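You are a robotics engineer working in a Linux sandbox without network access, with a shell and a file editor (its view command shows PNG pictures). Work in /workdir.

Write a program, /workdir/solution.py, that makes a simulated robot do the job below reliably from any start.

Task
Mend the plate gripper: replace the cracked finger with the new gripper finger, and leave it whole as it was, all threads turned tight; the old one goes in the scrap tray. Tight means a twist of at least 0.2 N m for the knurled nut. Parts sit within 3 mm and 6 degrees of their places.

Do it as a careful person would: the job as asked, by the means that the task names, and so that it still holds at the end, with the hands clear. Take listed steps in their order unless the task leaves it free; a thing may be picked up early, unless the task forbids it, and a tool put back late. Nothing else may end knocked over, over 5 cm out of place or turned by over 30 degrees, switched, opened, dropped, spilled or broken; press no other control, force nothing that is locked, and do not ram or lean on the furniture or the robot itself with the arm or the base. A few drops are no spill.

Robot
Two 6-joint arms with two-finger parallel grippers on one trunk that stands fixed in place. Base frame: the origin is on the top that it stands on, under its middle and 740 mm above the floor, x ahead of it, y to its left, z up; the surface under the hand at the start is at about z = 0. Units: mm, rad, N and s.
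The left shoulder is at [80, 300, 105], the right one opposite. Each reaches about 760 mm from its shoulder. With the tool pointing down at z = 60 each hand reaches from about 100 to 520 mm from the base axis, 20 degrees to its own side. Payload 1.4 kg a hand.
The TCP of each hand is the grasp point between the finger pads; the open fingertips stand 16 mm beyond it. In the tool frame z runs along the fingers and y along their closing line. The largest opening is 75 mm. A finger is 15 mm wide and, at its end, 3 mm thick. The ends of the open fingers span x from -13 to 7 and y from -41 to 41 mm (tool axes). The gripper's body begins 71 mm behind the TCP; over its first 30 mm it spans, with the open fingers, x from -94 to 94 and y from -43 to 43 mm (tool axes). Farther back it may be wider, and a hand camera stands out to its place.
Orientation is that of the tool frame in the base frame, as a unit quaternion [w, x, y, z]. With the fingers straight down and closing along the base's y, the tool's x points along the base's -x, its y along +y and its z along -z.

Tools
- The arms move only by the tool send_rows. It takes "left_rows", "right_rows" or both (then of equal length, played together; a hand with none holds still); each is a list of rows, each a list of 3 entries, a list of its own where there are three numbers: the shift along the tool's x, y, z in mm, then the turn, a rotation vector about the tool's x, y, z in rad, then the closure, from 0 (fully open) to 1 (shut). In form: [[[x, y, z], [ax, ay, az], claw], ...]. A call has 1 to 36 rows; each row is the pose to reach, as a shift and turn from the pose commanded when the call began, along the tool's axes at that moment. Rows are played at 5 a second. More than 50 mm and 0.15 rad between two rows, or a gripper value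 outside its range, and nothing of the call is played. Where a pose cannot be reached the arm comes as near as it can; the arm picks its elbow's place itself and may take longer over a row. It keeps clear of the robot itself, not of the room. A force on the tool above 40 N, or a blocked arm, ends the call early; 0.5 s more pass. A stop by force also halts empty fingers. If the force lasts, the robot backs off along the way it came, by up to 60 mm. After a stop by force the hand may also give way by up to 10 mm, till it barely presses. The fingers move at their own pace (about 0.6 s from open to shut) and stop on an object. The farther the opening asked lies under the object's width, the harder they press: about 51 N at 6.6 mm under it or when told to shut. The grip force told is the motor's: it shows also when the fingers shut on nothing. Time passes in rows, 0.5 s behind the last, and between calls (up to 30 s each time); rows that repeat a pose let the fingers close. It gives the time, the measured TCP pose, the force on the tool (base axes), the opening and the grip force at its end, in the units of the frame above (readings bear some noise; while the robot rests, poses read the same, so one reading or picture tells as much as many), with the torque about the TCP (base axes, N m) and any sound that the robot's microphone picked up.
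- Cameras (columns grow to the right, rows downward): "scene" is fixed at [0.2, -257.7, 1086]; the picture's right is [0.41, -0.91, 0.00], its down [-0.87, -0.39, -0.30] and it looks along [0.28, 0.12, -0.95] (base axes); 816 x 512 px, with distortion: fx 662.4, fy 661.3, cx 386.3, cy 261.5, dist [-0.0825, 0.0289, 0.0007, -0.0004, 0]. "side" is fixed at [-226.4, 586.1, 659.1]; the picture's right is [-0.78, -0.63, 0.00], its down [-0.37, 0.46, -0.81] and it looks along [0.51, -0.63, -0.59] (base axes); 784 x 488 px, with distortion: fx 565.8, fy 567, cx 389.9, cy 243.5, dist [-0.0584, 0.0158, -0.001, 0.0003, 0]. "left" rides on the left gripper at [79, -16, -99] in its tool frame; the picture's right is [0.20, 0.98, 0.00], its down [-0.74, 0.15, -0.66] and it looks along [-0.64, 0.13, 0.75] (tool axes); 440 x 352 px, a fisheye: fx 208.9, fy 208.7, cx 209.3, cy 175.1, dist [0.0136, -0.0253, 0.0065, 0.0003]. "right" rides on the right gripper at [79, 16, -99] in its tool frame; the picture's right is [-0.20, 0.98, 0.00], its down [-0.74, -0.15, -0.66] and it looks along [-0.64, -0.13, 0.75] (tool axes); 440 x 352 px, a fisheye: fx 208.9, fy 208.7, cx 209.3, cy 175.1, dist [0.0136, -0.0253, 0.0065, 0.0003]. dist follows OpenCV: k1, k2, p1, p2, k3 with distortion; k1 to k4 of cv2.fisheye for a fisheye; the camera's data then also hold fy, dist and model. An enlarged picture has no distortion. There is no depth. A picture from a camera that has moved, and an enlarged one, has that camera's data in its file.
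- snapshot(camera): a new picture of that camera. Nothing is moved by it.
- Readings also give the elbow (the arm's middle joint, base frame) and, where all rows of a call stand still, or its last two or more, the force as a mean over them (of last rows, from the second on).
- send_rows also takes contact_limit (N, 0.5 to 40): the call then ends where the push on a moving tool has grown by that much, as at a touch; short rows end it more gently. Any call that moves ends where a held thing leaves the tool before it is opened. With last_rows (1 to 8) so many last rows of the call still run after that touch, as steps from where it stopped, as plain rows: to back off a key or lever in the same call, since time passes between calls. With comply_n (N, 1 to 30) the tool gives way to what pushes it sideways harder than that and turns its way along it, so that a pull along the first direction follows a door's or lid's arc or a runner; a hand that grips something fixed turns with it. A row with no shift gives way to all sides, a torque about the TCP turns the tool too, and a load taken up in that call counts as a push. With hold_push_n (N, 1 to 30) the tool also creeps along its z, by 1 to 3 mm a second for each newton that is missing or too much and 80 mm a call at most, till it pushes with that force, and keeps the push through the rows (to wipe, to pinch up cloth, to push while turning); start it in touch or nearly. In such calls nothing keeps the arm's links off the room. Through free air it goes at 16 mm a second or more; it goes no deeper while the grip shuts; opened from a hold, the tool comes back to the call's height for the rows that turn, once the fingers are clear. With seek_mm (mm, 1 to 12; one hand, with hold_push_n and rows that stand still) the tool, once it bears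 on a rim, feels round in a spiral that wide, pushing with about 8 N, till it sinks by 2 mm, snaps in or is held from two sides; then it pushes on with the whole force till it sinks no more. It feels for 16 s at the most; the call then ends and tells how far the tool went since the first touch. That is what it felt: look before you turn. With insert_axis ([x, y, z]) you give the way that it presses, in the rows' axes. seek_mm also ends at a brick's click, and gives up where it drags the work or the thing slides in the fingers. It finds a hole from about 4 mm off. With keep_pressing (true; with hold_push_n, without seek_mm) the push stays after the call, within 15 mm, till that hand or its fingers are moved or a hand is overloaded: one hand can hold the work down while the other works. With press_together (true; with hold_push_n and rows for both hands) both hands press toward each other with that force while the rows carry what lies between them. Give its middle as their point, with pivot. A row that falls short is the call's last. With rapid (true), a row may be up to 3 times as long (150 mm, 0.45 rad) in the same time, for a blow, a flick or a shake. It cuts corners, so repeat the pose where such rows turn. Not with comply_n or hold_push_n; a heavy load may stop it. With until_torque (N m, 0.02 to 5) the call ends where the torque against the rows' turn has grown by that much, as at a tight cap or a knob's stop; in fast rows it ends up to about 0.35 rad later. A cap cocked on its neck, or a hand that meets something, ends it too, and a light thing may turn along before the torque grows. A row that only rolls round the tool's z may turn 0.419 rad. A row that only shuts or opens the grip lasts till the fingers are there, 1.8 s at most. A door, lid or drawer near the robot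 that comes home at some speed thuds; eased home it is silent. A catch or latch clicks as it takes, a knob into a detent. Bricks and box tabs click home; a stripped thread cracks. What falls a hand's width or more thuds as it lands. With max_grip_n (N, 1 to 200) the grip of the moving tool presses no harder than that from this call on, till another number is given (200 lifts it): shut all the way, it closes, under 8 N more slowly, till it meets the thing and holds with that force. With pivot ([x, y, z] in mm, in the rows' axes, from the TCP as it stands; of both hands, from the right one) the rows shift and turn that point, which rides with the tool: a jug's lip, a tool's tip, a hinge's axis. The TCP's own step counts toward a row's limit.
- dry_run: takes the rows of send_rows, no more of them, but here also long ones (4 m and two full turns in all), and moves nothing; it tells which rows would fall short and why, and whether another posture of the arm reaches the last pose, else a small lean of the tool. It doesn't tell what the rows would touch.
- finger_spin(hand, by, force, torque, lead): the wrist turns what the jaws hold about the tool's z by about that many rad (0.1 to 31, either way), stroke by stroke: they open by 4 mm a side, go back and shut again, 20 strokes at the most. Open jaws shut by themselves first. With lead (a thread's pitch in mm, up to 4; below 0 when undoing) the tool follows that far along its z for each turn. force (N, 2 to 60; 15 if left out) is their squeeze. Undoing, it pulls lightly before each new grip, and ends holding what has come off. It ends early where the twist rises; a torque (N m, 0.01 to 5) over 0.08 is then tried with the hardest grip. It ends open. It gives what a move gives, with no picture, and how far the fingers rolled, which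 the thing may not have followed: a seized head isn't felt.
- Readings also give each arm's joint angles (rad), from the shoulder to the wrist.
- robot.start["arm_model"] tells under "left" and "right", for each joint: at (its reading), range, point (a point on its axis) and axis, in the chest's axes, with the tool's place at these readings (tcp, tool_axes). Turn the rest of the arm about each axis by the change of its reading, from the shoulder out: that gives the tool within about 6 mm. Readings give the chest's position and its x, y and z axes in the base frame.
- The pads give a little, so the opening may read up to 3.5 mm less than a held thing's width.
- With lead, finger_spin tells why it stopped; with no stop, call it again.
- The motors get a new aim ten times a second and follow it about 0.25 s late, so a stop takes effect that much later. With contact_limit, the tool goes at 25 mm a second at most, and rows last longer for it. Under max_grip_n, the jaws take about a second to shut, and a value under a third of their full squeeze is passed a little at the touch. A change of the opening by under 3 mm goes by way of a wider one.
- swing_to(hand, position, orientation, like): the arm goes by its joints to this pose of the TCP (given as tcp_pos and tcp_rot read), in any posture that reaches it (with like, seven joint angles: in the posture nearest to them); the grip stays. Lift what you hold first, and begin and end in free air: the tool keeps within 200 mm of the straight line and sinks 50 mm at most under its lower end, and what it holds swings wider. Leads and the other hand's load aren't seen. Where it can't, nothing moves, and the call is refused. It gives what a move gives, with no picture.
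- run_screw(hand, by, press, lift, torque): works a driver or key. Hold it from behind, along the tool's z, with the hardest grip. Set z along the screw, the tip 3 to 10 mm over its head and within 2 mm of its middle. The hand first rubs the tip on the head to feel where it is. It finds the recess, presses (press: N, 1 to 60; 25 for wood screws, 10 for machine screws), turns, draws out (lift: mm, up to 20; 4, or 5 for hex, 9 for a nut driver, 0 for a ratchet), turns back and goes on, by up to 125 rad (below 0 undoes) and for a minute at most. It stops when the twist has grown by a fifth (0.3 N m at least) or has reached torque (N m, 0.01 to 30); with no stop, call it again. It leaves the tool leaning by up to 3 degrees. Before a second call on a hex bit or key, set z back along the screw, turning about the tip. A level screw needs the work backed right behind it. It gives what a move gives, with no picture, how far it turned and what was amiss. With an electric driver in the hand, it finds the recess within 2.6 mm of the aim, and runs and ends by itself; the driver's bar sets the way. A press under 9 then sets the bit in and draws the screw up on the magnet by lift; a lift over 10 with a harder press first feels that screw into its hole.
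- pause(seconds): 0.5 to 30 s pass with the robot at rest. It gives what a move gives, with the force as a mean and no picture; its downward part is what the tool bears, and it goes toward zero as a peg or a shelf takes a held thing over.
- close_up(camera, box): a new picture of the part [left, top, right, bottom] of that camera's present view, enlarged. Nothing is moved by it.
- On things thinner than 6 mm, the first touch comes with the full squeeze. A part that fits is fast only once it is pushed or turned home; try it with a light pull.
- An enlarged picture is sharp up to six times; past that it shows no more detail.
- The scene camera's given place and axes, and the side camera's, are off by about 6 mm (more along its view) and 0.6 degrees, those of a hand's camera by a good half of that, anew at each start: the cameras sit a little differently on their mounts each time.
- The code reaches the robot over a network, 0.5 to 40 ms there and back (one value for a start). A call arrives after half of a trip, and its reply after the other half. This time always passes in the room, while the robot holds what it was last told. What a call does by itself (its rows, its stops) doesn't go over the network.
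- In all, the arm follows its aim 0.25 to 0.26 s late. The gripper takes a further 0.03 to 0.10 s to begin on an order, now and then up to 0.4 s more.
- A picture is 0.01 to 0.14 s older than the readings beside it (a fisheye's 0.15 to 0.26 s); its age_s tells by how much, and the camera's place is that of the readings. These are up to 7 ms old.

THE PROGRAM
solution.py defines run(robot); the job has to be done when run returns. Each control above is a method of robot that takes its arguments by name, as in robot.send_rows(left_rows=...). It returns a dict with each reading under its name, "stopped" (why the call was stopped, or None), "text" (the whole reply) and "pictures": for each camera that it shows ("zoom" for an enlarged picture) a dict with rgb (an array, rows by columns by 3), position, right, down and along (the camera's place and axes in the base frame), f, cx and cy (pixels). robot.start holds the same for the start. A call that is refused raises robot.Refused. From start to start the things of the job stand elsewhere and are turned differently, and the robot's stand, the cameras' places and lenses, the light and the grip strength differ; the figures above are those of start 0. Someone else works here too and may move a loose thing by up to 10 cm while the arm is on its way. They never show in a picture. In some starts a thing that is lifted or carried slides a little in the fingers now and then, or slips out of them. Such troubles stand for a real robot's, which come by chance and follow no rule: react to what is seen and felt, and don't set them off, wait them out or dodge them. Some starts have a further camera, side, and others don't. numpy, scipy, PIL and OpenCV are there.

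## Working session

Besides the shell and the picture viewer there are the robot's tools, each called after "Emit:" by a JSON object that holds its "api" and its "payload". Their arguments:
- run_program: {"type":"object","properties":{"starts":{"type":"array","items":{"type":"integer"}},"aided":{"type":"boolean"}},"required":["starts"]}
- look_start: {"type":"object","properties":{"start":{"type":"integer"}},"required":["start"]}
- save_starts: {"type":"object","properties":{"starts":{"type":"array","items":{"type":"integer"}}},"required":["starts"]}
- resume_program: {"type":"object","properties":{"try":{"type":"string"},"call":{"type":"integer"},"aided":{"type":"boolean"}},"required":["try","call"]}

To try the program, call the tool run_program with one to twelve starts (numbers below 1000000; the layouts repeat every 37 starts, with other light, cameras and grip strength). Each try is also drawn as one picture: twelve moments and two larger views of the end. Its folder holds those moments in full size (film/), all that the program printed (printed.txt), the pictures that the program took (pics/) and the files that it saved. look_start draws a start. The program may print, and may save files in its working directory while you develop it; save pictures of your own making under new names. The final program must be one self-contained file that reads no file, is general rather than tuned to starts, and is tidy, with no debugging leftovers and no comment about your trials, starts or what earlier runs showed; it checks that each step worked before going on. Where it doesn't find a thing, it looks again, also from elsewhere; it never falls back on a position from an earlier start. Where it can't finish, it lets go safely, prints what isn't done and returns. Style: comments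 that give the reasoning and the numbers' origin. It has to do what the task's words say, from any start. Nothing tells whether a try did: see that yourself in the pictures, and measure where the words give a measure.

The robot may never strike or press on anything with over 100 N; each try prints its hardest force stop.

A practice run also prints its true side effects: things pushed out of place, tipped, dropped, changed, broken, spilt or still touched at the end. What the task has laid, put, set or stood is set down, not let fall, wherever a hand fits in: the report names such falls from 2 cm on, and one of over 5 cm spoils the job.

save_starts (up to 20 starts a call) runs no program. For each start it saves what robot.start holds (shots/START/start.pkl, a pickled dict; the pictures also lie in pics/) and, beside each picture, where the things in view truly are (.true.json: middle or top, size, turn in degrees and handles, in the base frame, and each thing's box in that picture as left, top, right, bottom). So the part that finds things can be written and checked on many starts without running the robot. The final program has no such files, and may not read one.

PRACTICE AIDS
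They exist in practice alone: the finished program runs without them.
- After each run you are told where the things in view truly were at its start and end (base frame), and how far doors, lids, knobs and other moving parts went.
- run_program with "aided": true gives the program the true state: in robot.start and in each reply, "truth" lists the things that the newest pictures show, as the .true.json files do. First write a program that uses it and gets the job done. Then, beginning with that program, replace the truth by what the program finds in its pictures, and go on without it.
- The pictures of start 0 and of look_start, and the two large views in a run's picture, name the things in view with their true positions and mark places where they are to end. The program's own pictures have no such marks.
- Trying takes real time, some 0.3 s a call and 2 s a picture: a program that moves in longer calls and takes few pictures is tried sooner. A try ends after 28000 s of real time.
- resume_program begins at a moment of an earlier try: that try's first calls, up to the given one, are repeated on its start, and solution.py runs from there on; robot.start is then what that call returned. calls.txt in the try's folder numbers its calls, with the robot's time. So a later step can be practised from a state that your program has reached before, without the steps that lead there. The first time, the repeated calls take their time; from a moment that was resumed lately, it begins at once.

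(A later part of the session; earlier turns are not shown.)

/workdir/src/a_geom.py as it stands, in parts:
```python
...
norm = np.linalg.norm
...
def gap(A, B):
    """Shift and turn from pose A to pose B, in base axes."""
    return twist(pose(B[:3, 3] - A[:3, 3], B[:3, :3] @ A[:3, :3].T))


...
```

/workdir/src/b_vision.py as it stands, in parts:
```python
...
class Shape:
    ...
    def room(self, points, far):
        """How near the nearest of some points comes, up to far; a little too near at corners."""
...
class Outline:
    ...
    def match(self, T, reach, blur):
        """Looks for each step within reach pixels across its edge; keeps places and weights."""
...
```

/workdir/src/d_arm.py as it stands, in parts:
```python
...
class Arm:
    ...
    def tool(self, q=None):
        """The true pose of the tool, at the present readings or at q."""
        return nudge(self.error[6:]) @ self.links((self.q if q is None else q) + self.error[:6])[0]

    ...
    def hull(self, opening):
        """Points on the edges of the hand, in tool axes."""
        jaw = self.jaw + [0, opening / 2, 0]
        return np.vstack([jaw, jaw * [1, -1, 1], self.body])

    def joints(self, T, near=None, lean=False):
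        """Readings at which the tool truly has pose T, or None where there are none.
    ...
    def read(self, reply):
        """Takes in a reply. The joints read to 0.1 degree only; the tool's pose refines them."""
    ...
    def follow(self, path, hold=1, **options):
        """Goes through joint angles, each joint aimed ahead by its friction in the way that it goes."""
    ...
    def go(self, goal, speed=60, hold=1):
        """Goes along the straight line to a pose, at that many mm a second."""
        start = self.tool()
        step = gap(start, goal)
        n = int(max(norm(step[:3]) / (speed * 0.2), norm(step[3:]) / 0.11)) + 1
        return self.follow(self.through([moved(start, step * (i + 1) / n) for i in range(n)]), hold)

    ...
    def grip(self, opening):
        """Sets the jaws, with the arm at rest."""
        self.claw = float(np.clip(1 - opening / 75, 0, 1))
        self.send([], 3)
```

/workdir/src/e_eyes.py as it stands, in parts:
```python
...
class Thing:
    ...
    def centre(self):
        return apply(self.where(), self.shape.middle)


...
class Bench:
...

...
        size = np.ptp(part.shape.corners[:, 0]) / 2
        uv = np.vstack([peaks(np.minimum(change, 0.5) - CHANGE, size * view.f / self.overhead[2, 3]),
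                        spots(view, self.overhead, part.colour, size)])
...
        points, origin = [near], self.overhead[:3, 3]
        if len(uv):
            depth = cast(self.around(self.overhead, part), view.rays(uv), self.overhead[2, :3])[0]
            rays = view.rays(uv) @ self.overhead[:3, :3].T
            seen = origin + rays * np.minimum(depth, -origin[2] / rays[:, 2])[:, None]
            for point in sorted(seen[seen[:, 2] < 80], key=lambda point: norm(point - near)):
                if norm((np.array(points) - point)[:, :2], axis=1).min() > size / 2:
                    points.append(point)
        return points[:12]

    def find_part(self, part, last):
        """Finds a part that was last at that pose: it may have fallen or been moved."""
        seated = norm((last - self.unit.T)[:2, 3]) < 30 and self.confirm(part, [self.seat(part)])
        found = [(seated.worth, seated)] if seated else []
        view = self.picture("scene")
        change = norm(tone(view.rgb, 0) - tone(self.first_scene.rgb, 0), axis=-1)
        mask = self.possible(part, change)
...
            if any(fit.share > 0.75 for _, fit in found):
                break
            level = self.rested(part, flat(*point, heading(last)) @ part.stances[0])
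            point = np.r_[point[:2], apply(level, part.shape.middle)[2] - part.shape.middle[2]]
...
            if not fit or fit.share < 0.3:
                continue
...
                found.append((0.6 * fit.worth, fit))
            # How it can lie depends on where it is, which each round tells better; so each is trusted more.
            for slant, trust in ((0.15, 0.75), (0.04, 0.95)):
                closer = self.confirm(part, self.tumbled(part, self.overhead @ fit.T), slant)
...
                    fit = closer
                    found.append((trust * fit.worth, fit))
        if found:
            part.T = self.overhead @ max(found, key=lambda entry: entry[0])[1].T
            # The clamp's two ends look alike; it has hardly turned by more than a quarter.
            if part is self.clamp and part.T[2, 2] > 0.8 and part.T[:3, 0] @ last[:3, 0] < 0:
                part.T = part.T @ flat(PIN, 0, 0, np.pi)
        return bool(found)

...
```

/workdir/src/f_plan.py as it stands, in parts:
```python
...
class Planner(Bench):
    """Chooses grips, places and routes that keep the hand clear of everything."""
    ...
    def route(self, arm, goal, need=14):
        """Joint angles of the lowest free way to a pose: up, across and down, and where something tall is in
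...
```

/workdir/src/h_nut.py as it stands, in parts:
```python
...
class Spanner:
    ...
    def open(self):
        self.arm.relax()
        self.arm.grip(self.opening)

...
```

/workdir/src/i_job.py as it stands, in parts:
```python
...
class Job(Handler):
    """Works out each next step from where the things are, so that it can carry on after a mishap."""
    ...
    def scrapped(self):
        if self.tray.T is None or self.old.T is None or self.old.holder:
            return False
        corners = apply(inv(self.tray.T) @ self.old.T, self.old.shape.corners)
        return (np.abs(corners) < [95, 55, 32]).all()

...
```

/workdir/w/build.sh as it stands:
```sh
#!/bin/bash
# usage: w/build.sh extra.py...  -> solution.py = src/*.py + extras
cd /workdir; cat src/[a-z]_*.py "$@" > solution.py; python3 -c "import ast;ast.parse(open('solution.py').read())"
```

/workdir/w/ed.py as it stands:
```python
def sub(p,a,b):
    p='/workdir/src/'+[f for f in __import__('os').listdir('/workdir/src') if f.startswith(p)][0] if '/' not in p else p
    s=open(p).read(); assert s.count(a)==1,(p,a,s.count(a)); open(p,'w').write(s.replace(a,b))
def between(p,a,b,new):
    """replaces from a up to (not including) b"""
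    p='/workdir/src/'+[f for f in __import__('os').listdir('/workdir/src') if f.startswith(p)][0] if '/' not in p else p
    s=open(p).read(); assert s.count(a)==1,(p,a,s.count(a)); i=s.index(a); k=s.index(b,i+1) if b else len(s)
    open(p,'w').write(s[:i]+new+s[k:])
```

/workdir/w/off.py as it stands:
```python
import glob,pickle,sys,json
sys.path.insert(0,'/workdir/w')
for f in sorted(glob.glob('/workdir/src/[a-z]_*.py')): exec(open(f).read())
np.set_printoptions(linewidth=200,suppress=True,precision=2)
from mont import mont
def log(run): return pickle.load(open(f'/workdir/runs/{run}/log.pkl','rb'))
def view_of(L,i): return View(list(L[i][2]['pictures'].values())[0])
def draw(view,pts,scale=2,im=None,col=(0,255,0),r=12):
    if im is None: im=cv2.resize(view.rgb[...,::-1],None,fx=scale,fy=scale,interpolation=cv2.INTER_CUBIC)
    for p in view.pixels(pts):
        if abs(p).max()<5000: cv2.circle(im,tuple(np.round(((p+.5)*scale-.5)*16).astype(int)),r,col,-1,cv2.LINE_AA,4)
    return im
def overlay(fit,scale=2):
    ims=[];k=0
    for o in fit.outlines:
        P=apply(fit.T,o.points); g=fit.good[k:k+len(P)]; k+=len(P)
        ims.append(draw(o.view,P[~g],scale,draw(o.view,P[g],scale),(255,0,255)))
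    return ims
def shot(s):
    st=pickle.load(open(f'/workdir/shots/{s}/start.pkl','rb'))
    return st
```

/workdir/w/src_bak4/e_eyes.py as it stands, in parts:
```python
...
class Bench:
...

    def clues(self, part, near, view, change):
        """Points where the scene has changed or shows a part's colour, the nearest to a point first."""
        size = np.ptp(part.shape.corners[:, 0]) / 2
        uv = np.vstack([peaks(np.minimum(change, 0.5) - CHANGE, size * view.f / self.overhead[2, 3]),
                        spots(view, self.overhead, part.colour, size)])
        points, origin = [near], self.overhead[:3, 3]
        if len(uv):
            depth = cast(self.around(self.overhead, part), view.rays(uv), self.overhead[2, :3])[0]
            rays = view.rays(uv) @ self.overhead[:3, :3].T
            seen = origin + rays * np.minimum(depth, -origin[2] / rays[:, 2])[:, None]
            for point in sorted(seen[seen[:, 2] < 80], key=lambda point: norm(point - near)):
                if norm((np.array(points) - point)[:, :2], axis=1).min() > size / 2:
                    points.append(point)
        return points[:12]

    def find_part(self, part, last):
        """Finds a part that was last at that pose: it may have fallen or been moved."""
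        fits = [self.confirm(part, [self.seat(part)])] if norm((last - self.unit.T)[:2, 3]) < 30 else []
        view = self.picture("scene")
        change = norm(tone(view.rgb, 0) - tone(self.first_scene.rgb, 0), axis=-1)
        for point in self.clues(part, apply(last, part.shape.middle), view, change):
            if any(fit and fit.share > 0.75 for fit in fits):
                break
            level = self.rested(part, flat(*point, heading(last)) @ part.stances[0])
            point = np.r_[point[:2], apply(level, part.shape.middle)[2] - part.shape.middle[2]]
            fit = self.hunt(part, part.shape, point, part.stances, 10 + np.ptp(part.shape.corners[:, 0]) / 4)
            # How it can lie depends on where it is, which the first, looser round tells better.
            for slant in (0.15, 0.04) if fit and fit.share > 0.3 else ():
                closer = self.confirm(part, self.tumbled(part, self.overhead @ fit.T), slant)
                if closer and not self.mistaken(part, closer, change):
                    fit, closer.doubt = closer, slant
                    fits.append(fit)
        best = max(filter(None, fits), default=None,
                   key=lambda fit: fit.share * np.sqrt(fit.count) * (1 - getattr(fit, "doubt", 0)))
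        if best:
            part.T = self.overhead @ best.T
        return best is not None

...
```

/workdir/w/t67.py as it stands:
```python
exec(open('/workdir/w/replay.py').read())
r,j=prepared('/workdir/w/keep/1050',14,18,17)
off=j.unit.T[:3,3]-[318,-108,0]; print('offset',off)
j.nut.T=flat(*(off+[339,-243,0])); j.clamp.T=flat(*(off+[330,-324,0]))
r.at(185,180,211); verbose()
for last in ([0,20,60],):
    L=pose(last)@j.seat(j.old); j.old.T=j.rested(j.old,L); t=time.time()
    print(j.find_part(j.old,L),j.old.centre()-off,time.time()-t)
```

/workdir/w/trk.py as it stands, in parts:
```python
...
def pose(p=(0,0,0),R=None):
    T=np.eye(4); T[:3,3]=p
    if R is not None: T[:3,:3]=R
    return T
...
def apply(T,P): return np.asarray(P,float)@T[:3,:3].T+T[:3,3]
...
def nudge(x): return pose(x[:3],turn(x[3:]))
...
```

View /tmp/m1.png

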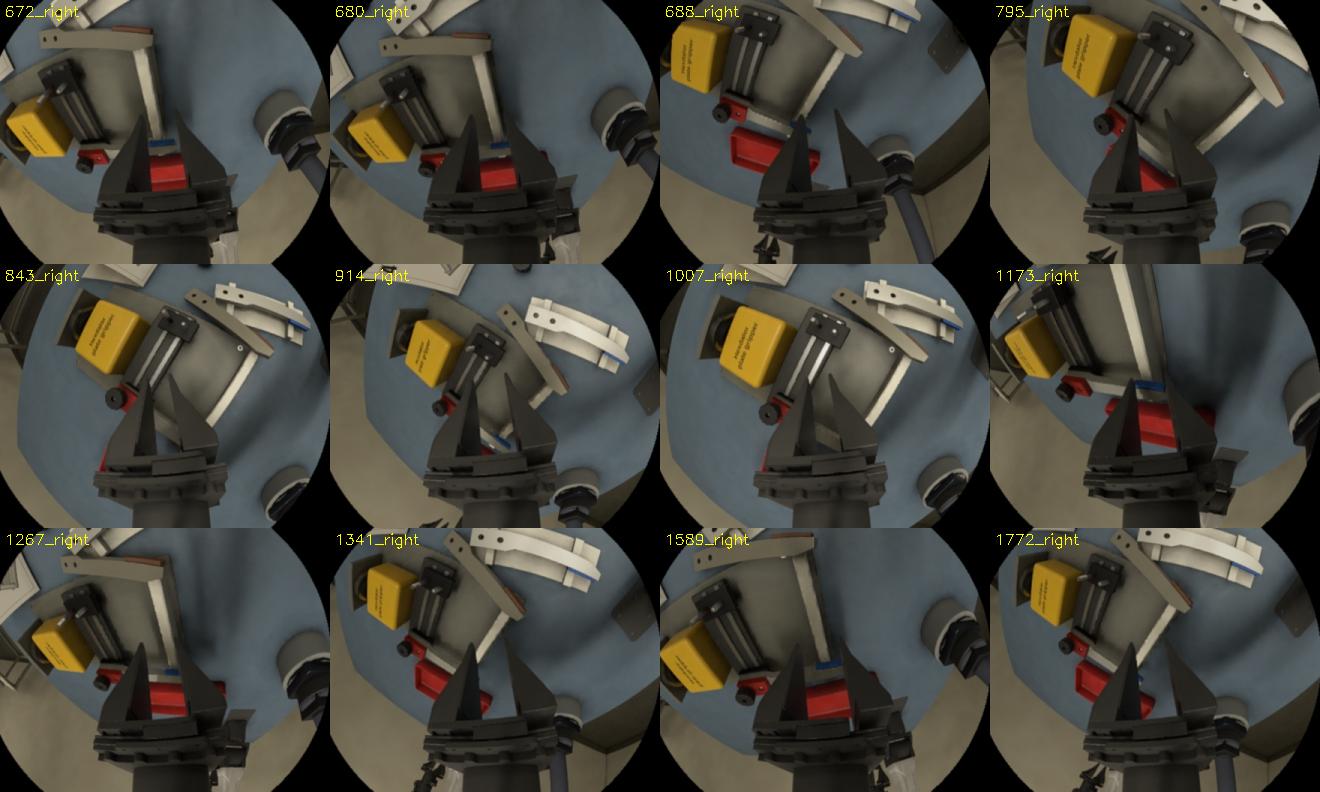

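```bash
cd /workdir && cat > /tmp/e5.py <<'EOF'
exec(open('/workdir/w/ed.py').read())
sub('e_','''    def clues(self, part, near, view, change):
        """Points where the scene has changed or shows a part's colour, the nearest to a point first."""
''','''    def clues(self, part, near, view, change, mask):
        """Points by the mask where the scene has changed or shows a part's colour, the nearest to a point first."""
''')
sub('e_','''        points, origin = [near], self.overhead[:3, 3]
''','''        uv = uv[cv2.dilate(mask, np.ones((31, 31)))[uv[:, 1], uv[:, 0]] > 0]  # a peak may lie between two patches
        points, origin = [near], self.overhead[:3, 3]
''')
sub('e_','''apply(last, part.shape.middle), view, change):''','''apply(last, part.shape.middle), view, change, mask):''')
EOF
python3 /tmp/e5.py; python3 w/t67.py | tail -3; sed -n '/def possible/,/return bool(found)/p' src/e_eyes.py
cat > w/x39.py <<'EOF'

# drop experiment: let go of parts on their way, and see how the search and the recovery do
CAP=1900
_tr0=Planner.travel; _DROPS={'knurled nut':1,'clamp':1,'cracked finger':2,'new finger':1}; _R=[]
def _travel(self,arm,goal):
    part=arm.load
    if not _R: _R.append(np.random.default_rng(int(abs(self.robot.start['left_tcp_pos'][0]*1000+self.robot.start['right_tcp_pos'][2]*10))%100000))
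    RNG=_R[0]
    if not part or not _DROPS[part.name] or norm(gap(arm.tool(),goal)[:2])<50: return _tr0(self,arm,goal)
    c=self.route(arm,goal) or self.route(arm,goal,3)
    if not c: return _tr0(self,arm,goal)
    _DROPS[part.name]-=1
    path=[q for a,b in zip([arm.q]+c,c) for q in arm.between(a,b,24)]
    arm.follow(path[:max(1,int(len(path)*RNG.uniform(0.15,0.6)))])
    for _ in range(6):
        T=pose(np.r_[RNG.uniform(-20,20,2),RNG.uniform(0,15)])@arm.tool()@nudge([0,0,0,RNG.uniform(-0.6,0.6),0,RNG.uniform(-.3,.3)])
        pts=apply(T,np.vstack([arm.hull(40),apply(part.T,part.shape.points[::3])]))
        if arm.joints(T,arm.q) is not None and min(self.room(pts),pts[:,2].min())>10:
            arm.go(T); break
    print('DROP',part.name,'from',part.centre().round())
    arm.grip(arm.opening+25); arm.grip(0)
    print('still held?',arm.opening); return _tr0(self,arm,goal)
Planner.travel=_travel
_st0=Job.step
Job.step=lambda s: False if s.new in s.fitted else _st0(s)
Job.undone=lambda s:['scrapped %s new %s'%(s.scrapped(),s.new in s.fitted)]
EOF
w/build.sh w/devhook.py w/trace.py w/x39.py
```

```text
   confirm None
   confirm None
True [ 256.3  -150.39   34.  ] 48.544434785842896
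    def possible(self, part, change):
        """The mask of where a part can be: where the scene has changed by more than a thin line, or where
        the part was at first. The plate gripper's rails or the other finger might else be taken for it."""
        if part.first_pose is None:
            return np.ones(change.shape, np.uint8)
        uv = self.scene.pixels(apply(inv(self.overhead) @ part.first_pose, part.shape.corners))
        return cv2.fillConvexPoly(cv2.medianBlur(np.uint8(change > CHANGE), 7), cv2.convexHull(np.int32(uv.round())), 1)

    def mistaken(self, part, fit, mask):
        """Does a fit show something else: a known part, or what lies mostly outside the mask?"""
        middle = apply(fit.T, part.shape.middle)
        known = [other.centre() for other in self.standing(part) if other in self.parts] + [self.other_nut.centre()]
        uv = self.scene.pixels(apply(fit.T, np.vstack(part.shape.cores))).astype(np.float32)
        return (norm(np.cross(apply(inv(self.overhead), known), unit(middle)), axis=1).min() < 7
                or cv2.remap(mask, uv[None], None, cv2.INTER_NEAREST).mean() < 0.5)

    def clues(self, part, near, view, change, mask):
        """Points by the mask where the scene has changed or shows a part's colour, the nearest to a point first."""
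        size = np.ptp(part.shape.corners[:, 0]) / 2
        uv = np.vstack([peaks(np.minimum(change, 0.5) - CHANGE, size * view.f / self.overhead[2, 3]),
                        spots(view, self.overhead, part.colour, size)])
        uv = uv[cv2.dilate(mask, np.ones((31, 31)))[uv[:, 1], uv[:, 0]] > 0]  # a peak may lie between two patches
        points, origin = [near], self.overhead[:3, 3]
        if len(uv):
            depth = cast(self.around(self.overhead, part), view.rays(uv), self.overhead[2, :3])[0]
            rays = view.rays(uv) @ self.overhead[:3, :3].T
            seen = origin + rays * np.minimum(depth, -origin[2] / rays[:, 2])[:, None]
            for point in sorted(seen[seen[:, 2] < 80], key=lambda point: norm(point - near)):
                if norm((np.array(points) - point)[:, :2], axis=1).min() > size / 2:
                    points.append(point)
        return points[:12]

    def find_part(self, part, last):
        """Finds a part that was last at that pose: it may have fallen or been moved."""
        seated = norm((last - self.unit.T)[:2, 3]) < 30 and self.confirm(part, [self.seat(part)])
        found = [(seated.worth, seated)] if seated else []
        view = self.picture("scene")
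        change = norm(tone(view.rgb, 0) - tone(self.first_scene.rgb, 0), axis=-1)
        mask = self.possible(part, change)
        for point in self.clues(part, apply(last, part.shape.middle), view, change, mask):
            if any(fit.share > 0.75 for _, fit in found):
                break
            level = self.rested(part, flat(*point, heading(last)) @ part.stances[0])
            point = np.r_[point[:2], apply(level, part.shape.middle)[2] - part.shape.middle[2]]
            fit = self.hunt(part, part.shape, point, part.stances, 10 + np.ptp(part.shape.corners[:, 0]) / 4, mask)
            if not fit or fit.share < 0.3:
                continue
            if convincing(fit, part, 0.75) and not self.mistaken(part, fit, mask):
                found.append((0.6 * fit.worth, fit))
            # How it can lie depends on where it is, which each round tells better; so each is trusted more.
            for slant, trust in ((0.15, 0.75), (0.04, 0.95)):
                closer = self.confirm(part, self.tumbled(part, self.overhead @ fit.T), slant)
                if closer and not self.mistaken(part, closer, mask):
                    fit = closer
                    found.append((trust * fit.worth, fit))
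        if found:
            part.T = self.overhead @ max(found, key=lambda entry: entry[0])[1].T
            # The clamp's two ends look alike; it has hardly turned by more than a quarter.
            if part is self.clamp and part.T[2, 2] > 0.8 and part.T[:3, 0] @ last[:3, 0] < 0:
                part.T = part.T @ flat(PIN, 0, 0, np.pi)
        return bool(found)
```

Emit:
{"api": "run_program", "payload": {"starts": [1050,1024,1030,1039,1047,1053,1057,1043], "aided": true}}

```text
start 1050: the program ran to its end; ended at 494 s after 344 calls; force stops 0; side effects: none; picture: runs/058_start1050/film.png
truly, at the start (base frame, mm): gripper finger middle [257.0, 8.0, 42.0], turned 90.0 degrees; finger clamp middle [307.0, 8.0, 52.0], turned -90.0 degrees; gripper finger middle [220.0, -202.0, 23.0], turned -71.0 degrees; finger clamp middle [307.0, -108.0, 52.0], turned -90.0 degrees; knurled nut middle [318.0, 8.0, 65.0], turned -90.0 degrees; knurled nut middle [318.0, -108.0, 65.0], turned -90.0 degrees; cracked finger middle [257.0, -108.0, 42.0], turned -90.0 degrees; scrap top [216.0, 136.0, 4.0], turned -84.0 degrees; leaflet middle [516.0, -355.0, 133.0], turned -87.0 degrees; spares rest middle [221.0, -202.0, 9.0], turned -71.0 degrees; scrap tray middle [216.0, 136.0, 15.0], turned -84.0 degrees
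truly, at the end (base frame, mm): gripper finger middle [257.0, 8.0, 42.0], turned 90.0 degrees; finger clamp middle [307.0, 8.0, 52.0], turned -90.0 degrees; gripper finger middle [257.0, -108.0, 42.0], turned -90.0 degrees; finger clamp middle [332.0, -247.0, 5.0], turned 13.0 degrees; knurled nut middle [318.0, 8.0, 65.0], turned -90.0 degrees; knurled nut middle [359.0, -336.0, 9.0], turned 130.0 degrees; cracked finger middle [211.0, 136.0, 10.0], turned -84.0 degrees; scrap top [215.0, 129.0, 4.0], turned -84.0 degrees; spares rest middle [222.0, -202.0, 9.0], turned -71.0 degrees; scrap tray middle [215.0, 129.0, 15.0], turned -84.0 degrees; leaflet middle [516.0, -355.0, 133.0], turned -87.0 degrees
Not done: scrapped True new True

start 1024: the program ran to its end; ended at 257 s after 223 calls; force stops 0; side effects: none; picture: runs/058_start1024/film.png
truly, at the start (base frame, mm): gripper finger middle [257.0, 8.0, 42.0], turned 90.0 degrees; finger clamp middle [307.0, 8.0, 52.0], turned -90.0 degrees; gripper finger middle [253.0, -221.0, 23.0], turned -118.0 degrees; finger clamp middle [307.0, -108.0, 52.0], turned -90.0 degrees; knurled nut middle [318.0, 8.0, 65.0], turned -90.0 degrees; knurled nut middle [318.0, -108.0, 65.0], turned -90.0 degrees; cracked finger middle [257.0, -108.0, 42.0], turned -90.0 degrees; scrap top [205.0, 109.0, 4.0], turned -89.0 degrees; leaflet middle [576.0, -373.0, 133.0], turned -103.0 degrees; spares rest middle [255.0, -222.0, 9.0], turned -118.0 degrees; scrap tray middle [205.0, 109.0, 15.0], turned -89.0 degrees
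truly, at the end (base frame, mm): gripper finger middle [257.0, 8.0, 42.0], turned 90.0 degrees; finger clamp middle [307.0, 8.0, 52.0], turned -90.0 degrees; gripper finger middle [253.0, -221.0, 23.0], turned -118.0 degrees; finger clamp middle [307.0, -108.0, 52.0], turned -90.0 degrees; knurled nut middle [318.0, 8.0, 65.0], turned -90.0 degrees; knurled nut middle [476.0, -313.0, 14.0], turned 166.0 degrees; cracked finger middle [257.0, -108.0, 42.0], turned -90.0 degrees; scrap top [205.0, 109.0, 4.0], turned -89.0 degrees; spares rest middle [255.0, -222.0, 9.0], turned -118.0 degrees; scrap tray middle [205.0, 109.0, 15.0], turned -89.0 degrees
Not done: scrapped False new False

start 1030: the program ran to its end; ended at 254 s after 182 calls; force stops 0; side effects: none; picture: runs/058_start1030/film.png
truly, at the start (base frame, mm): gripper finger middle [257.0, 108.0, 42.0], turned 90.0 degrees; finger clamp middle [307.0, 108.0, 52.0], turned -90.0 degrees; gripper finger middle [235.0, -153.0, 23.0], turned -57.0 degrees; finger clamp middle [307.0, -8.0, 52.0], turned -90.0 degrees; knurled nut middle [318.0, 108.0, 65.0], turned -90.0 degrees; knurled nut middle [318.0, -8.0, 65.0], turned -90.0 degrees; cracked finger middle [257.0, -8.0, 42.0], turned -90.0 degrees; scrap top [302.0, 242.0, 4.0], turned -52.0 degrees; scrap tray middle [302.0, 242.0, 15.0], turned -52.0 degrees; leaflet middle [582.0, -287.0, 133.0], turned -86.0 degrees; spares rest middle [236.0, -152.0, 9.0], turned -57.0 degrees
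truly, at the end (base frame, mm): gripper finger middle [257.0, 108.0, 42.0], turned 90.0 degrees; finger clamp middle [307.0, 108.0, 52.0], turned -90.0 degrees; gripper finger middle [235.0, -153.0, 23.0], turned -57.0 degrees; finger clamp middle [307.0, -8.0, 52.0], turned -90.0 degrees; knurled nut middle [318.0, 108.0, 65.0], turned -90.0 degrees; knurled nut middle [460.0, -141.0, 9.0], turned 107.0 degrees; cracked finger middle [257.0, -8.0, 42.0], turned -90.0 degrees; scrap top [302.0, 242.0, 4.0], turned -52.0 degrees; scrap tray middle [302.0, 242.0, 15.0], turned -52.0 degrees; spares rest middle [236.0, -152.0, 9.0], turned -57.0 degrees
Not done: scrapped False new False

start 1039: the program ran to its end; ended at 321 s after 238 calls; force stops 0; side effects: none; picture: runs/058_start1039/film.png
truly, at the start (base frame, mm): gripper finger middle [379.0, 34.0, 42.0], turned -135.0 degrees; finger clamp middle [343.0, 70.0, 52.0], turned 45.0 degrees; gripper finger middle [576.0, 91.0, 23.0], turned 43.0 degrees; finger clamp middle [425.0, 152.0, 52.0], turned 45.0 degrees; knurled nut middle [335.0, 78.0, 65.0], turned 45.0 degrees; knurled nut middle [417.0, 160.0, 65.0], turned 45.0 degrees; cracked finger middle [461.0, 116.0, 42.0], turned 45.0 degrees; scrap top [218.0, 27.0, 4.0], turned 62.0 degrees; leaflet middle [453.0, 511.0, 133.0], turned 32.0 degrees; spares rest middle [575.0, 92.0, 9.0], turned 43.0 degrees; scrap tray middle [218.0, 27.0, 15.0], turned 62.0 degrees
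truly, at the end (base frame, mm): gripper finger middle [379.0, 34.0, 42.0], turned -135.0 degrees; finger clamp middle [343.0, 70.0, 52.0], turned 45.0 degrees; gripper finger middle [576.0, 91.0, 23.0], turned 43.0 degrees; finger clamp middle [406.0, 38.0, 19.0], turned 63.0 degrees; knurled nut middle [335.0, 78.0, 65.0], turned 45.0 degrees; knurled nut middle [446.0, 257.0, 9.0], turned 22.0 degrees; cracked finger middle [460.0, 116.0, 42.0], turned 45.0 degrees; scrap top [218.0, 27.0, 4.0], turned 62.0 degrees; leaflet middle [453.0, 511.0, 133.0], turned 32.0 degrees; scrap tray middle [218.0, 27.0, 15.0], turned 62.0 degrees; spares rest middle [575.0, 92.0, 9.0], turned 43.0 degrees
Not done: scrapped False new False

start 1047: the program ran to its end; ended at 392 s after 270 calls; force stops 0; side effects: pg cracked was dropped, not set down; picture: runs/058_start1047/film.png
truly, at the start (base frame, mm): gripper finger middle [207.0, 108.0, 42.0], turned 90.0 degrees; finger clamp middle [257.0, 108.0, 52.0], turned -90.0 degrees; gripper finger middle [114.0, -94.0, 23.0], turned -94.0 degrees; finger clamp middle [257.0, -8.0, 52.0], turned -90.0 degrees; knurled nut middle [268.0, 108.0, 65.0], turned -90.0 degrees; knurled nut middle [268.0, -8.0, 65.0], turned -90.0 degrees; cracked finger middle [207.0, -8.0, 42.0], turned -90.0 degrees; scrap top [265.0, 225.0, 4.0], turned -92.0 degrees; leaflet middle [532.0, -112.0, 133.0], turned -103.0 degrees; scrap tray middle [265.0, 225.0, 15.0], turned -92.0 degrees; spares rest middle [116.0, -95.0, 9.0], turned -94.0 degrees
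truly, at the end (base frame, mm): gripper finger middle [207.0, 108.0, 42.0], turned 90.0 degrees; finger clamp middle [257.0, 108.0, 52.0], turned -90.0 degrees; gripper finger middle [114.0, -94.0, 23.0], turned -94.0 degrees; finger clamp middle [261.0, -95.0, 5.0], turned 113.0 degrees; knurled nut middle [268.0, 108.0, 65.0], turned -90.0 degrees; knurled nut middle [205.0, -168.0, 9.0], turned -111.0 degrees; cracked finger middle [264.0, 157.0, 6.0], turned 90.0 degrees; scrap top [266.0, 227.0, 4.0], turned -91.0 degrees; scrap tray middle [266.0, 227.0, 15.0], turned -91.0 degrees; spares rest middle [116.0, -95.0, 9.0], turned -94.0 degrees
Not done: scrapped False new False

start 1053: the program ran to its end; ended at 587 s after 419 calls; force stops 0; side effects: none; picture: runs/058_start1053/film.png
truly, at the start (base frame, mm): gripper finger middle [257.0, 8.0, 42.0], turned 90.0 degrees; finger clamp middle [307.0, 8.0, 52.0], turned -90.0 degrees; gripper finger middle [244.0, -233.0, 23.0], turned -71.0 degrees; finger clamp middle [307.0, -108.0, 52.0], turned -90.0 degrees; knurled nut middle [318.0, 8.0, 65.0], turned -90.0 degrees; knurled nut middle [318.0, -108.0, 65.0], turned -90.0 degrees; cracked finger middle [257.0, -108.0, 42.0], turned -90.0 degrees; scrap top [230.0, 171.0, 4.0], turned -125.0 degrees; leaflet middle [581.0, -366.0, 133.0], turned -86.0 degrees; spares rest middle [245.0, -232.0, 9.0], turned -71.0 degrees; scrap tray middle [230.0, 171.0, 15.0], turned -125.0 degrees
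truly, at the end (base frame, mm): 
Not done: scrapped True new True

start 1057: the program ran to its end; ended at 413 s after 408 calls; force stops 0; side effects: pg nut1 on the floor; picture: runs/058_start1057/film.png
truly, at the start (base frame, mm): gripper finger middle [157.0, -42.0, 42.0], turned 90.0 degrees; finger clamp middle [207.0, -42.0, 52.0], turned -90.0 degrees; gripper finger middle [312.0, -261.0, 23.0], turned -103.0 degrees; finger clamp middle [207.0, -158.0, 52.0], turned -90.0 degrees; knurled nut middle [218.0, -42.0, 65.0], turned -90.0 degrees; knurled nut middle [218.0, -158.0, 65.0], turned -90.0 degrees; cracked finger middle [157.0, -158.0, 42.0], turned -90.0 degrees; scrap top [191.0, 141.0, 4.0], turned -60.0 degrees; leaflet middle [529.0, -362.0, 133.0], turned -92.0 degrees; spares rest middle [314.0, -261.0, 9.0], turned -103.0 degrees; scrap tray middle [191.0, 141.0, 15.0], turned -60.0 degrees
truly, at the end (base frame, mm): gripper finger middle [157.0, -42.0, 42.0], turned 90.0 degrees; finger clamp middle [207.0, -42.0, 52.0], turned -90.0 degrees; gripper finger middle [312.0, -261.0, 23.0], turned -103.0 degrees; finger clamp middle [207.0, -158.0, 52.0], turned -90.0 degrees; knurled nut middle [218.0, -42.0, 65.0], turned -90.0 degrees; knurled nut middle [2781.0, 529.0, -726.0], turned 171.0 degrees; cracked finger middle [157.0, -158.0, 42.0], turned -90.0 degrees; scrap top [191.0, 141.0, 4.0], turned -60.0 degrees; spares rest middle [314.0, -261.0, 9.0], turned -103.0 degrees; scrap tray middle [191.0, 141.0, 15.0], turned -60.0 degrees; leaflet middle [529.0, -362.0, 133.0], turned -92.0 degrees
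Not done: scrapped False new False

start 1043: the program ran to its end; ended at 450 s after 473 calls; force stops 0; side effects: none; picture: runs/058_start1043/film.png
truly, at the start (base frame, mm): gripper finger middle [207.0, 108.0, 42.0], turned 90.0 degrees; finger clamp middle [257.0, 108.0, 52.0], turned -90.0 degrees; gripper finger middle [256.0, -156.0, 23.0], turned -118.0 degrees; finger clamp middle [257.0, -8.0, 52.0], turned -90.0 degrees; knurled nut middle [268.0, 108.0, 65.0], turned -90.0 degrees; knurled nut middle [268.0, -8.0, 65.0], turned -90.0 degrees; cracked finger middle [207.0, -8.0, 42.0], turned -90.0 degrees; scrap top [320.0, 293.0, 4.0], turned -90.0 degrees; scrap tray middle [320.0, 293.0, 15.0], turned -90.0 degrees; leaflet middle [529.0, -182.0, 133.0], turned -103.0 degrees; spares rest middle [258.0, -157.0, 9.0], turned -118.0 degrees
truly, at the end (base frame, mm): gripper finger middle [207.0, 108.0, 42.0], turned 90.0 degrees; finger clamp middle [257.0, 108.0, 52.0], turned -90.0 degrees; gripper finger middle [256.0, -156.0, 23.0], turned -118.0 degrees; finger clamp middle [257.0, -8.0, 52.0], turned -90.0 degrees; knurled nut middle [268.0, 108.0, 65.0], turned -90.0 degrees; knurled nut middle [240.0, -86.0, 14.0], turned -32.0 degrees; cracked finger middle [207.0, -8.0, 42.0], turned -90.0 degrees; scrap top [320.0, 293.0, 4.0], turned -90.0 degrees; scrap tray middle [320.0, 293.0, 15.0], turned -90.0 degrees; spares rest middle [258.0, -157.0, 9.0], turned -118.0 degrees
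Not done: scrapped False new False
```

```bash
cd /workdir && cat > w/drops.py <<'EOF'
import sys,re,glob
for d in sorted(glob.glob('/workdir/runs/'+sys.argv[1]+'*')):
    print('==',d.split('/')[-1],end='')
    for l in open(d+'/trace.txt'):
        l=re.sub(r'\s+',' ',l.replace('array','').replace('.0','').replace('.,',',').replace('.]',']').replace('knurled ',''))
        if l.startswith('DROP'): print('\n  D',l[5:8],end=' ')
        elif 'find_part' in l: print('{'+re.sub(r'[(),]|True|find_part| finger|:','',l).replace('[ ','[').replace('  ',' ').strip()+'}',end=' ')
        elif l.startswith('!!') and ' send ' not in l: print('!'+re.sub(r" t [\d.]+|!! |'|in ",'',l).strip()[:60],end=' ')
        elif re.match('> (tip_over|turn_over|shift)',l): print(l.split()[1],end=' ')
        elif re.match('Not done|Stopped|DEV|t \d|still',l) or 'force on' in l: print('|',l[:70],end='')
    print()
EOF
python3 w/drops.py 058
```

```text
== 058_start1024
  D nut {nut  [486 -312 11] [-14 15 -78] [476 -313 14] 166 90} !Trouble [no hand gets at the nut] plan plan {nut False False [476 -313 14] 166 90} !Trouble [no hand gets at the nut] plan plan {nut  [486 -312 11] [15 15 101] [476 -313 14] 166 90} shift !Trouble [no hand gets at the nut] shift shift {nut False False [476 -313 14] 166 90} !Trouble [no hand gets at the nut] plan plan | Stopped: no hand gets at the nut | Not done: scrapped False new False | t 214.5 
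== 058_start1030
  D nut {nut  [451 -127 9] [78 -160 -1] [460 -141 9] 107 180} !Trouble [no hand gets at the nut] plan plan {nut  [450 -128 9] [-1 1 2] [460 -141 9] 107 180} !Trouble [no hand gets at the nut] plan plan shift !Trouble [no hand gets at the nut] shift shift !Trouble [no hand gets at the nut] plan plan | Stopped: no hand gets at the nut | Not done: scrapped False new False | t 228.7 
== 058_start1039
  D nut {nut  [527 170 11] [7 -20 -131] [534 173 11] 20 168} 
  D cla {clamp  [399 37 20] [27 111 113] [406 38 19] 63 90} !Trouble [no hand gets at the clamp] plan plan !Trouble [no hand gets at the clamp] plan plan shift !Trouble [no hand gets at the clamp] shift shift !Trouble [no hand gets at the clamp] plan plan | Stopped: no hand gets at the clamp | Not done: scrapped False new False | t 309.9 
== 058_start1043
  D nut {nut False False [240 -86 14] -32 90} {nut False False [240 -86 14] -32 90} {nut False False [240 -86 14] -32 90} !Trouble [the nut was not found] review look_for {nut False False [240 -86 14] -32 90} {nut False False [240 -86 14] -32 90} {nut False False [240 -86 14] -32 90} !Trouble [the nut was not found] review look_for {nut False False [240 -86 14] -32 90} {nut False False [240 -86 14] -32 90} {nut False False [240 -86 14] -32 90} !Trouble [the nut was not found] review look_for {nut False False [240 -86 14] -32 90} {nut False False [240 -86 14] -32 90} {nut False False [240 -86 14] -32 90} !Trouble [the nut was not found] review look_for | Stopped: the nut was not found | Not done: scrapped False new False | t 450.3 
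== 058_start1047
  D nut {nut  [206 -166 9] [4 -0 130] [205 -168 9] -111 180} 
  D cla {clamp  [263 -93 5] [0 0 23] [261 -95 5] 113 180} 
  D cra {cracked  [230 65 54] [-25 -11 9] [234 65 40] -78 23} !Lost [] pick reach_for 
  D cra {cracked  [266 158 4] [-180 -0 -1] [264 157 6] 90 180} !Trouble [no hand gets at the cracked finger] plan plan !Trouble [no hand gets at the cracked finger] plan plan shift !Trouble [no hand gets at the cracked finger] shift shift !Trouble [no hand gets at the cracked finger] plan plan | Stopped: no hand gets at the cracked finger | Not done: scrapped False new False | t 377.4 
== 058_start1050
  D nut {nut  [353 -330 9] [-0 0 -74] [359 -336 9] 130 0} 
  D cla {clamp  [326 -241 5] [1 -0 -77] [332 -247 5] 13 180} 
  D cra {cracked  [253 -57 36] [-1 5 -0] [259 -63 37] -91 5} 
  D cra {cracked  [252 -43 36] [-0 5 -14] [259 -49 38] -104 5} 
  D new {new  [225 -161 16] [3 -9 -5] [230 -167 18] -95 11} | Not done: scrapped True new True | t 494 
== 058_start1053
  D nut {nut  [294 -172 9] [1 1 78] [311 -165 9] 3 180} 
  D cla {clamp  [234 -185 7] [-4 3 76] [307 -108 52] -90 0} 
  D cra {cracked  [397 151 5] [0 0 -81] [257 -108 42] -90 0} 
  D cra {cracked  [385 137 4] [112 -140 -1] [257 -108 42] -90 0} {new  [241 -232 20] [1 0 18] [246 -232 23] -72 0} | Not done: scrapped True new True | t 586.6 
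== 058_start1057
  D nut {nut False False [218 -42 65] -90 0} {nut False False [218 -42 65] -90 0} {nut False False [218 -42 65] -90 0} !Trouble [the nut was not found] review look_for {nut False False [218 -42 65] -90 0} {nut False False [218 -42 65] -90 0} {nut False False [218 -42 65] -90 0} !Trouble [the nut was not found] review look_for {nut False False [218 -42 65] -90 0} {nut False False [218 -42 65] -90 0} {nut False False [218 -42 65] -90 0} !Trouble [the nut was not found] review look_for {nut False False [218 -42 65] -90 0} {nut False False [218 -42 65] -90 0} {nut False False [218 -42 65] -90 0} !Trouble [the nut was not found] review look_for | Stopped: the nut was not found | Not done: scrapped False new False | t 413.4 /workdir/w/drops.py:10: SyntaxWarning: invalid escape sequence '\d'
  elif re.match('Not done|Stopped|DEV|t \d|still',l) or 'force on' in l: print('|',l[:70],end='')
```

```bash
cd /workdir && ls && wc -l src/*.py && diff -r src w/src_bak9 | head -300; cat w/build.sh
```

```text
pics
runs
shots
solution.py
src
start0
w
  117 src/a_geom.py
  291 src/b_vision.py
  147 src/c_models.py
  237 src/d_arm.py
  402 src/e_eyes.py
  206 src/f_plan.py
  217 src/g_hands.py
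  150 src/h_nut.py
  143 src/i_job.py
 1910 total
diff -r src/b_vision.py w/src_bak9/b_vision.py
18c18
<         self.slopes, self.mask = {}, 1
---
>         self.slopes = {}
50,55d49
<     def confine(self, whole, mask):
<         """Leaves only the edges within a mask, which is given for the same camera's whole view."""
<         grid = np.indices(self.rgb.shape[1::-1]).T
<         uv = whole.pixels(self.rays(grid)).reshape(grid.shape).astype(np.float32)
<         self.mask = cv2.remap(mask, uv, None, cv2.INTER_NEAREST)[..., None]
< 
63c57
<             self.slopes[blur] = [cv2.Sobel(soft, cv2.CV_32F, *way) * (2.5 * blur / 8) / level * self.mask
---
>             self.slopes[blur] = [cv2.Sobel(soft, cv2.CV_32F, *way) * (2.5 * blur / 8) / level
diff -r src/e_eyes.py w/src_bak9/e_eyes.py
66c66
<         self.first_pose = None   # where it was in the first picture of the whole bench
---
>         self.first_place = None  # where its middle was in the first picture of the whole bench
168,170c168,169
<     def hunt(self, thing, shape, point, stances, reach, mask=None):
<         """The best fit of a shape within reach mm of a point, at any yaw, and within 2 px of a mask of the
<         scene's picture. A stance is its pose about that point."""
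---
>     def hunt(self, thing, shape, point, stances, reach):
>         """The best fit of a shape within reach mm of a point, at any yaw. A stance is its pose about that point."""
174,175d172
<         if mask is not None:
<             view.confine(self.scene, cv2.dilate(mask, np.ones((5, 5))))
225c222,223
<         fit = self.hunt(self.new, self.new.shape, self.rest.T[:3, 3] + [0, 0, REST_TOP], self.new.stances[:1], 10)
---
>         self.new.first_place = self.rest.T[:3, 3] + [0, 0, REST_TOP]
>         fit = self.hunt(self.new, self.new.shape, self.new.first_place, self.new.stances[:1], 10)
265,274c263,264
<     def possible(self, part, change):
<         """The mask of where a part can be: where the scene has changed by more than a thin line, or where
<         the part was at first. The plate gripper's rails or the other finger might else be taken for it."""
<         if part.first_pose is None:
<             return np.ones(change.shape, np.uint8)
<         uv = self.scene.pixels(apply(inv(self.overhead) @ part.first_pose, part.shape.corners))
<         return cv2.fillConvexPoly(cv2.medianBlur(np.uint8(change > CHANGE), 7), cv2.convexHull(np.int32(uv.round())), 1)
< 
<     def mistaken(self, part, fit, mask):
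<         """Does a fit show something else: a known part, or what lies mostly outside the mask?"""
---
>     def mistaken(self, part, fit, change):
>         """Does a fit show something else: a known part, or what has been there from the start?"""
277a268
>         same = np.median(cv2.remap(change, uv[:, :1], uv[:, 1:], cv2.INTER_LINEAR)) < CHANGE
279c270
<                 or cv2.remap(mask, uv[None], None, cv2.INTER_NEAREST).mean() < 0.5)
---
>                 or same and norm(apply(self.overhead, middle) - part.first_place) > 60)
281,282c272,273
<     def clues(self, part, near, view, change, mask):
<         """Points by the mask where the scene has changed or shows a part's colour, the nearest to a point first."""
---
>     def clues(self, part, near, view, change):
>         """Points where the scene has changed or shows a part's colour, the nearest to a point first."""
286d276
<         uv = uv[cv2.dilate(mask, np.ones((31, 31)))[uv[:, 1], uv[:, 0]] > 0]  # a peak may lie between two patches
303,304c293
<         mask = self.possible(part, change)
<         for point in self.clues(part, apply(last, part.shape.middle), view, change, mask):
---
>         for point in self.clues(part, apply(last, part.shape.middle), view, change):
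309c298
<             fit = self.hunt(part, part.shape, point, part.stances, 10 + np.ptp(part.shape.corners[:, 0]) / 4, mask)
---
>             fit = self.hunt(part, part.shape, point, part.stances, 10 + np.ptp(part.shape.corners[:, 0]) / 4)
312c301
<             if convincing(fit, part, 0.75) and not self.mistaken(part, fit, mask):
---
>             if convincing(fit, part, 0.75) and not self.mistaken(part, fit, change):
317c306
<                 if closer and not self.mistaken(part, closer, mask):
---
>                 if closer and not self.mistaken(part, closer, change):
diff -r src/f_plan.py w/src_bak9/f_plan.py
172c172
<             part.first_pose = part.T
---
>             part.first_place = part.centre()
#!/bin/bash
# usage: w/build.sh extra.py...  -> solution.py = src/*.py + extras
cd /workdir; cat src/[a-z]_*.py "$@" > solution.py; python3 -c "import ast;ast.parse(open('solution.py').read())"
```

```bash
cd /workdir && cat w/replay.py w/t67.py; cat w/drops.py; ls; ls -d */ | head; 
```

```text
# offline stand-in for the scene camera, built from the pictures that a try saved
exec(open('/workdir/w/off.py').read())
import os,time
class Fake:
    Refused=RuntimeError
    def __init__(s,D,layout):
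        s.D=D+'/'; s.start=shot(layout); s.start['pictures']={c:s.pic('000_'+c) for c in ('scene','left','right')}; s.n=0
    def pic(s,n):
        p=json.load(open(s.D+n+'.json')); p['rgb']=cv2.imread(s.D+n+'.png')[...,::-1].copy(); return p
    def at(s,scene,a,b):
        s.scene=s.pic('%03d_scene'%scene); s.view=View(s.scene)
        z=[s.pic(f[:-4]) for f in os.listdir(s.D) if f.endswith('zoom.png') and a<=int(f.split('_')[0])<=b]
        s.zooms=sorted([p for p in z if p['position']==s.scene['position']],key=lambda p:p['f'])
    def snapshot(s,camera): return dict(pictures=dict(scene=s.scene))
    def close_up(s,camera,box):
        s.n+=1
        l,t,r,b=box; k=min(816/(r-l),510/(b-t)); f=s.view.f*k; ray=s.view.rays([(l+r)/2,(t+b)/2])[0]
        cx,cy=407.5-f*ray[0]/ray[2],254.5-f*ray[1]/ray[2]
        x,y=np.meshgrid((np.arange(816)-cx)/f,(np.arange(510)-cy)/f)
        uv=s.view.pixels(np.stack([x,y,x*0+1],-1)).astype(np.float32); rgb=cv2.remap(s.scene['rgb'],uv[...,0],uv[...,1],cv2.INTER_CUBIC)
        for z in s.zooms:
            u,v=(x*z['f']+z['cx']).astype(np.float32),(y*z['f']+z['cy']).astype(np.float32); m=(u>1)&(u<814)&(v>1)&(v<508)
            if m.any(): rgb[m]=cv2.remap(z['rgb'],u,v,cv2.INTER_CUBIC)[m]
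        return dict(pictures=dict(zoom=dict({k:s.scene[k] for k in('position','right','down','along')},rgb=rgb,f=f,cx=cx,cy=cy)))
def prepared(D,layout,scenes,last):
    r=Fake(D,layout); j=Job(r)
    for a in j.arms: a.q=a.joints(flat(*a.base,np.sign(a.base[1])*1.4)@downward((220,0,130)))
    r.at(scenes,1,last)
    print(j.find_unit(),end=' ')
    for p in (j.nut,j.other_nut,j.clamp,j.old): p.T=j.seat(p)
    print(j.find_leaflet(),j.find_tray(),j.find_spare()); j.first_scene=j.picture('scene')
    for p in j.parts: p.first_place=p.centre(); p.first_pose=p.T
    return r,j
def desc(j,part,fit):
    if fit is None: return None
    T=j.overhead@fit.T
    return '%s head %.0f roll %.0f slope %.0f share %.2f/%d hued %d'%(apply(T,part.shape.middle).round(),np.degrees(heading(T)),np.degrees(roll_of(T)),np.degrees(np.arcsin(T[2,0])),fit.share,fit.count,fit.hued)
def verbose():
    h,c,cl=Bench.hunt,Bench.confirm,Bench.clues
    def hunt(s,th,sh,point,*a,**k):
        f=h(s,th,sh,point,*a,**k); print(' hunt',np.round(point),'->',desc(s,th,f)); return f
    def confirm(s,th,g,*a,**k):
        f=c(s,th,g,*a,**k); print('   confirm',desc(s,th,f)); return f
    def clues(s,*a):
        p=cl(s,*a); print(' clues',[tuple(x.round().astype(int).tolist()) for x in p]); return p
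    Bench.hunt,Bench.confirm,Bench.clues=hunt,confirm,clues
exec(open('/workdir/w/replay.py').read())
r,j=prepared('/workdir/w/keep/1050',14,18,17)
off=j.unit.T[:3,3]-[318,-108,0]; print('offset',off)
j.nut.T=flat(*(off+[339,-243,0])); j.clamp.T=flat(*(off+[330,-324,0]))
r.at(185,180,211); verbose()
for last in ([0,20,60],):
    L=pose(last)@j.seat(j.old); j.old.T=j.rested(j.old,L); t=time.time()
    print(j.find_part(j.old,L),j.old.centre()-off,time.time()-t)
import sys,re,glob
for d in sorted(glob.glob('/workdir/runs/'+sys.argv[1]+'*')):
    print('==',d.split('/')[-1],end='')
    for l in open(d+'/trace.txt'):
        l=re.sub(r'\s+',' ',l.replace('array','').replace('.0','').replace('.,',',').replace('.]',']').replace('knurled ',''))
        if l.startswith('DROP'): print('\n  D',l[5:8],end=' ')
        elif 'find_part' in l: print('{'+re.sub(r'[(),]|True|find_part| finger|:','',l).replace('[ ','[').replace('  ',' ').strip()+'}',end=' ')
        elif l.startswith('!!') and ' send ' not in l: print('!'+re.sub(r" t [\d.]+|!! |'|in ",'',l).strip()[:60],end=' ')
        elif re.match('> (tip_over|turn_over|shift)',l): print(l.split()[1],end=' ')
        elif re.match('Not done|Stopped|DEV|t \d|still',l) or 'force on' in l: print('|',l[:70],end='')
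    print()
pics
runs
shots
solution.py
src
start0
w
pics/
runs/
shots/
src/
start0/
w/
```

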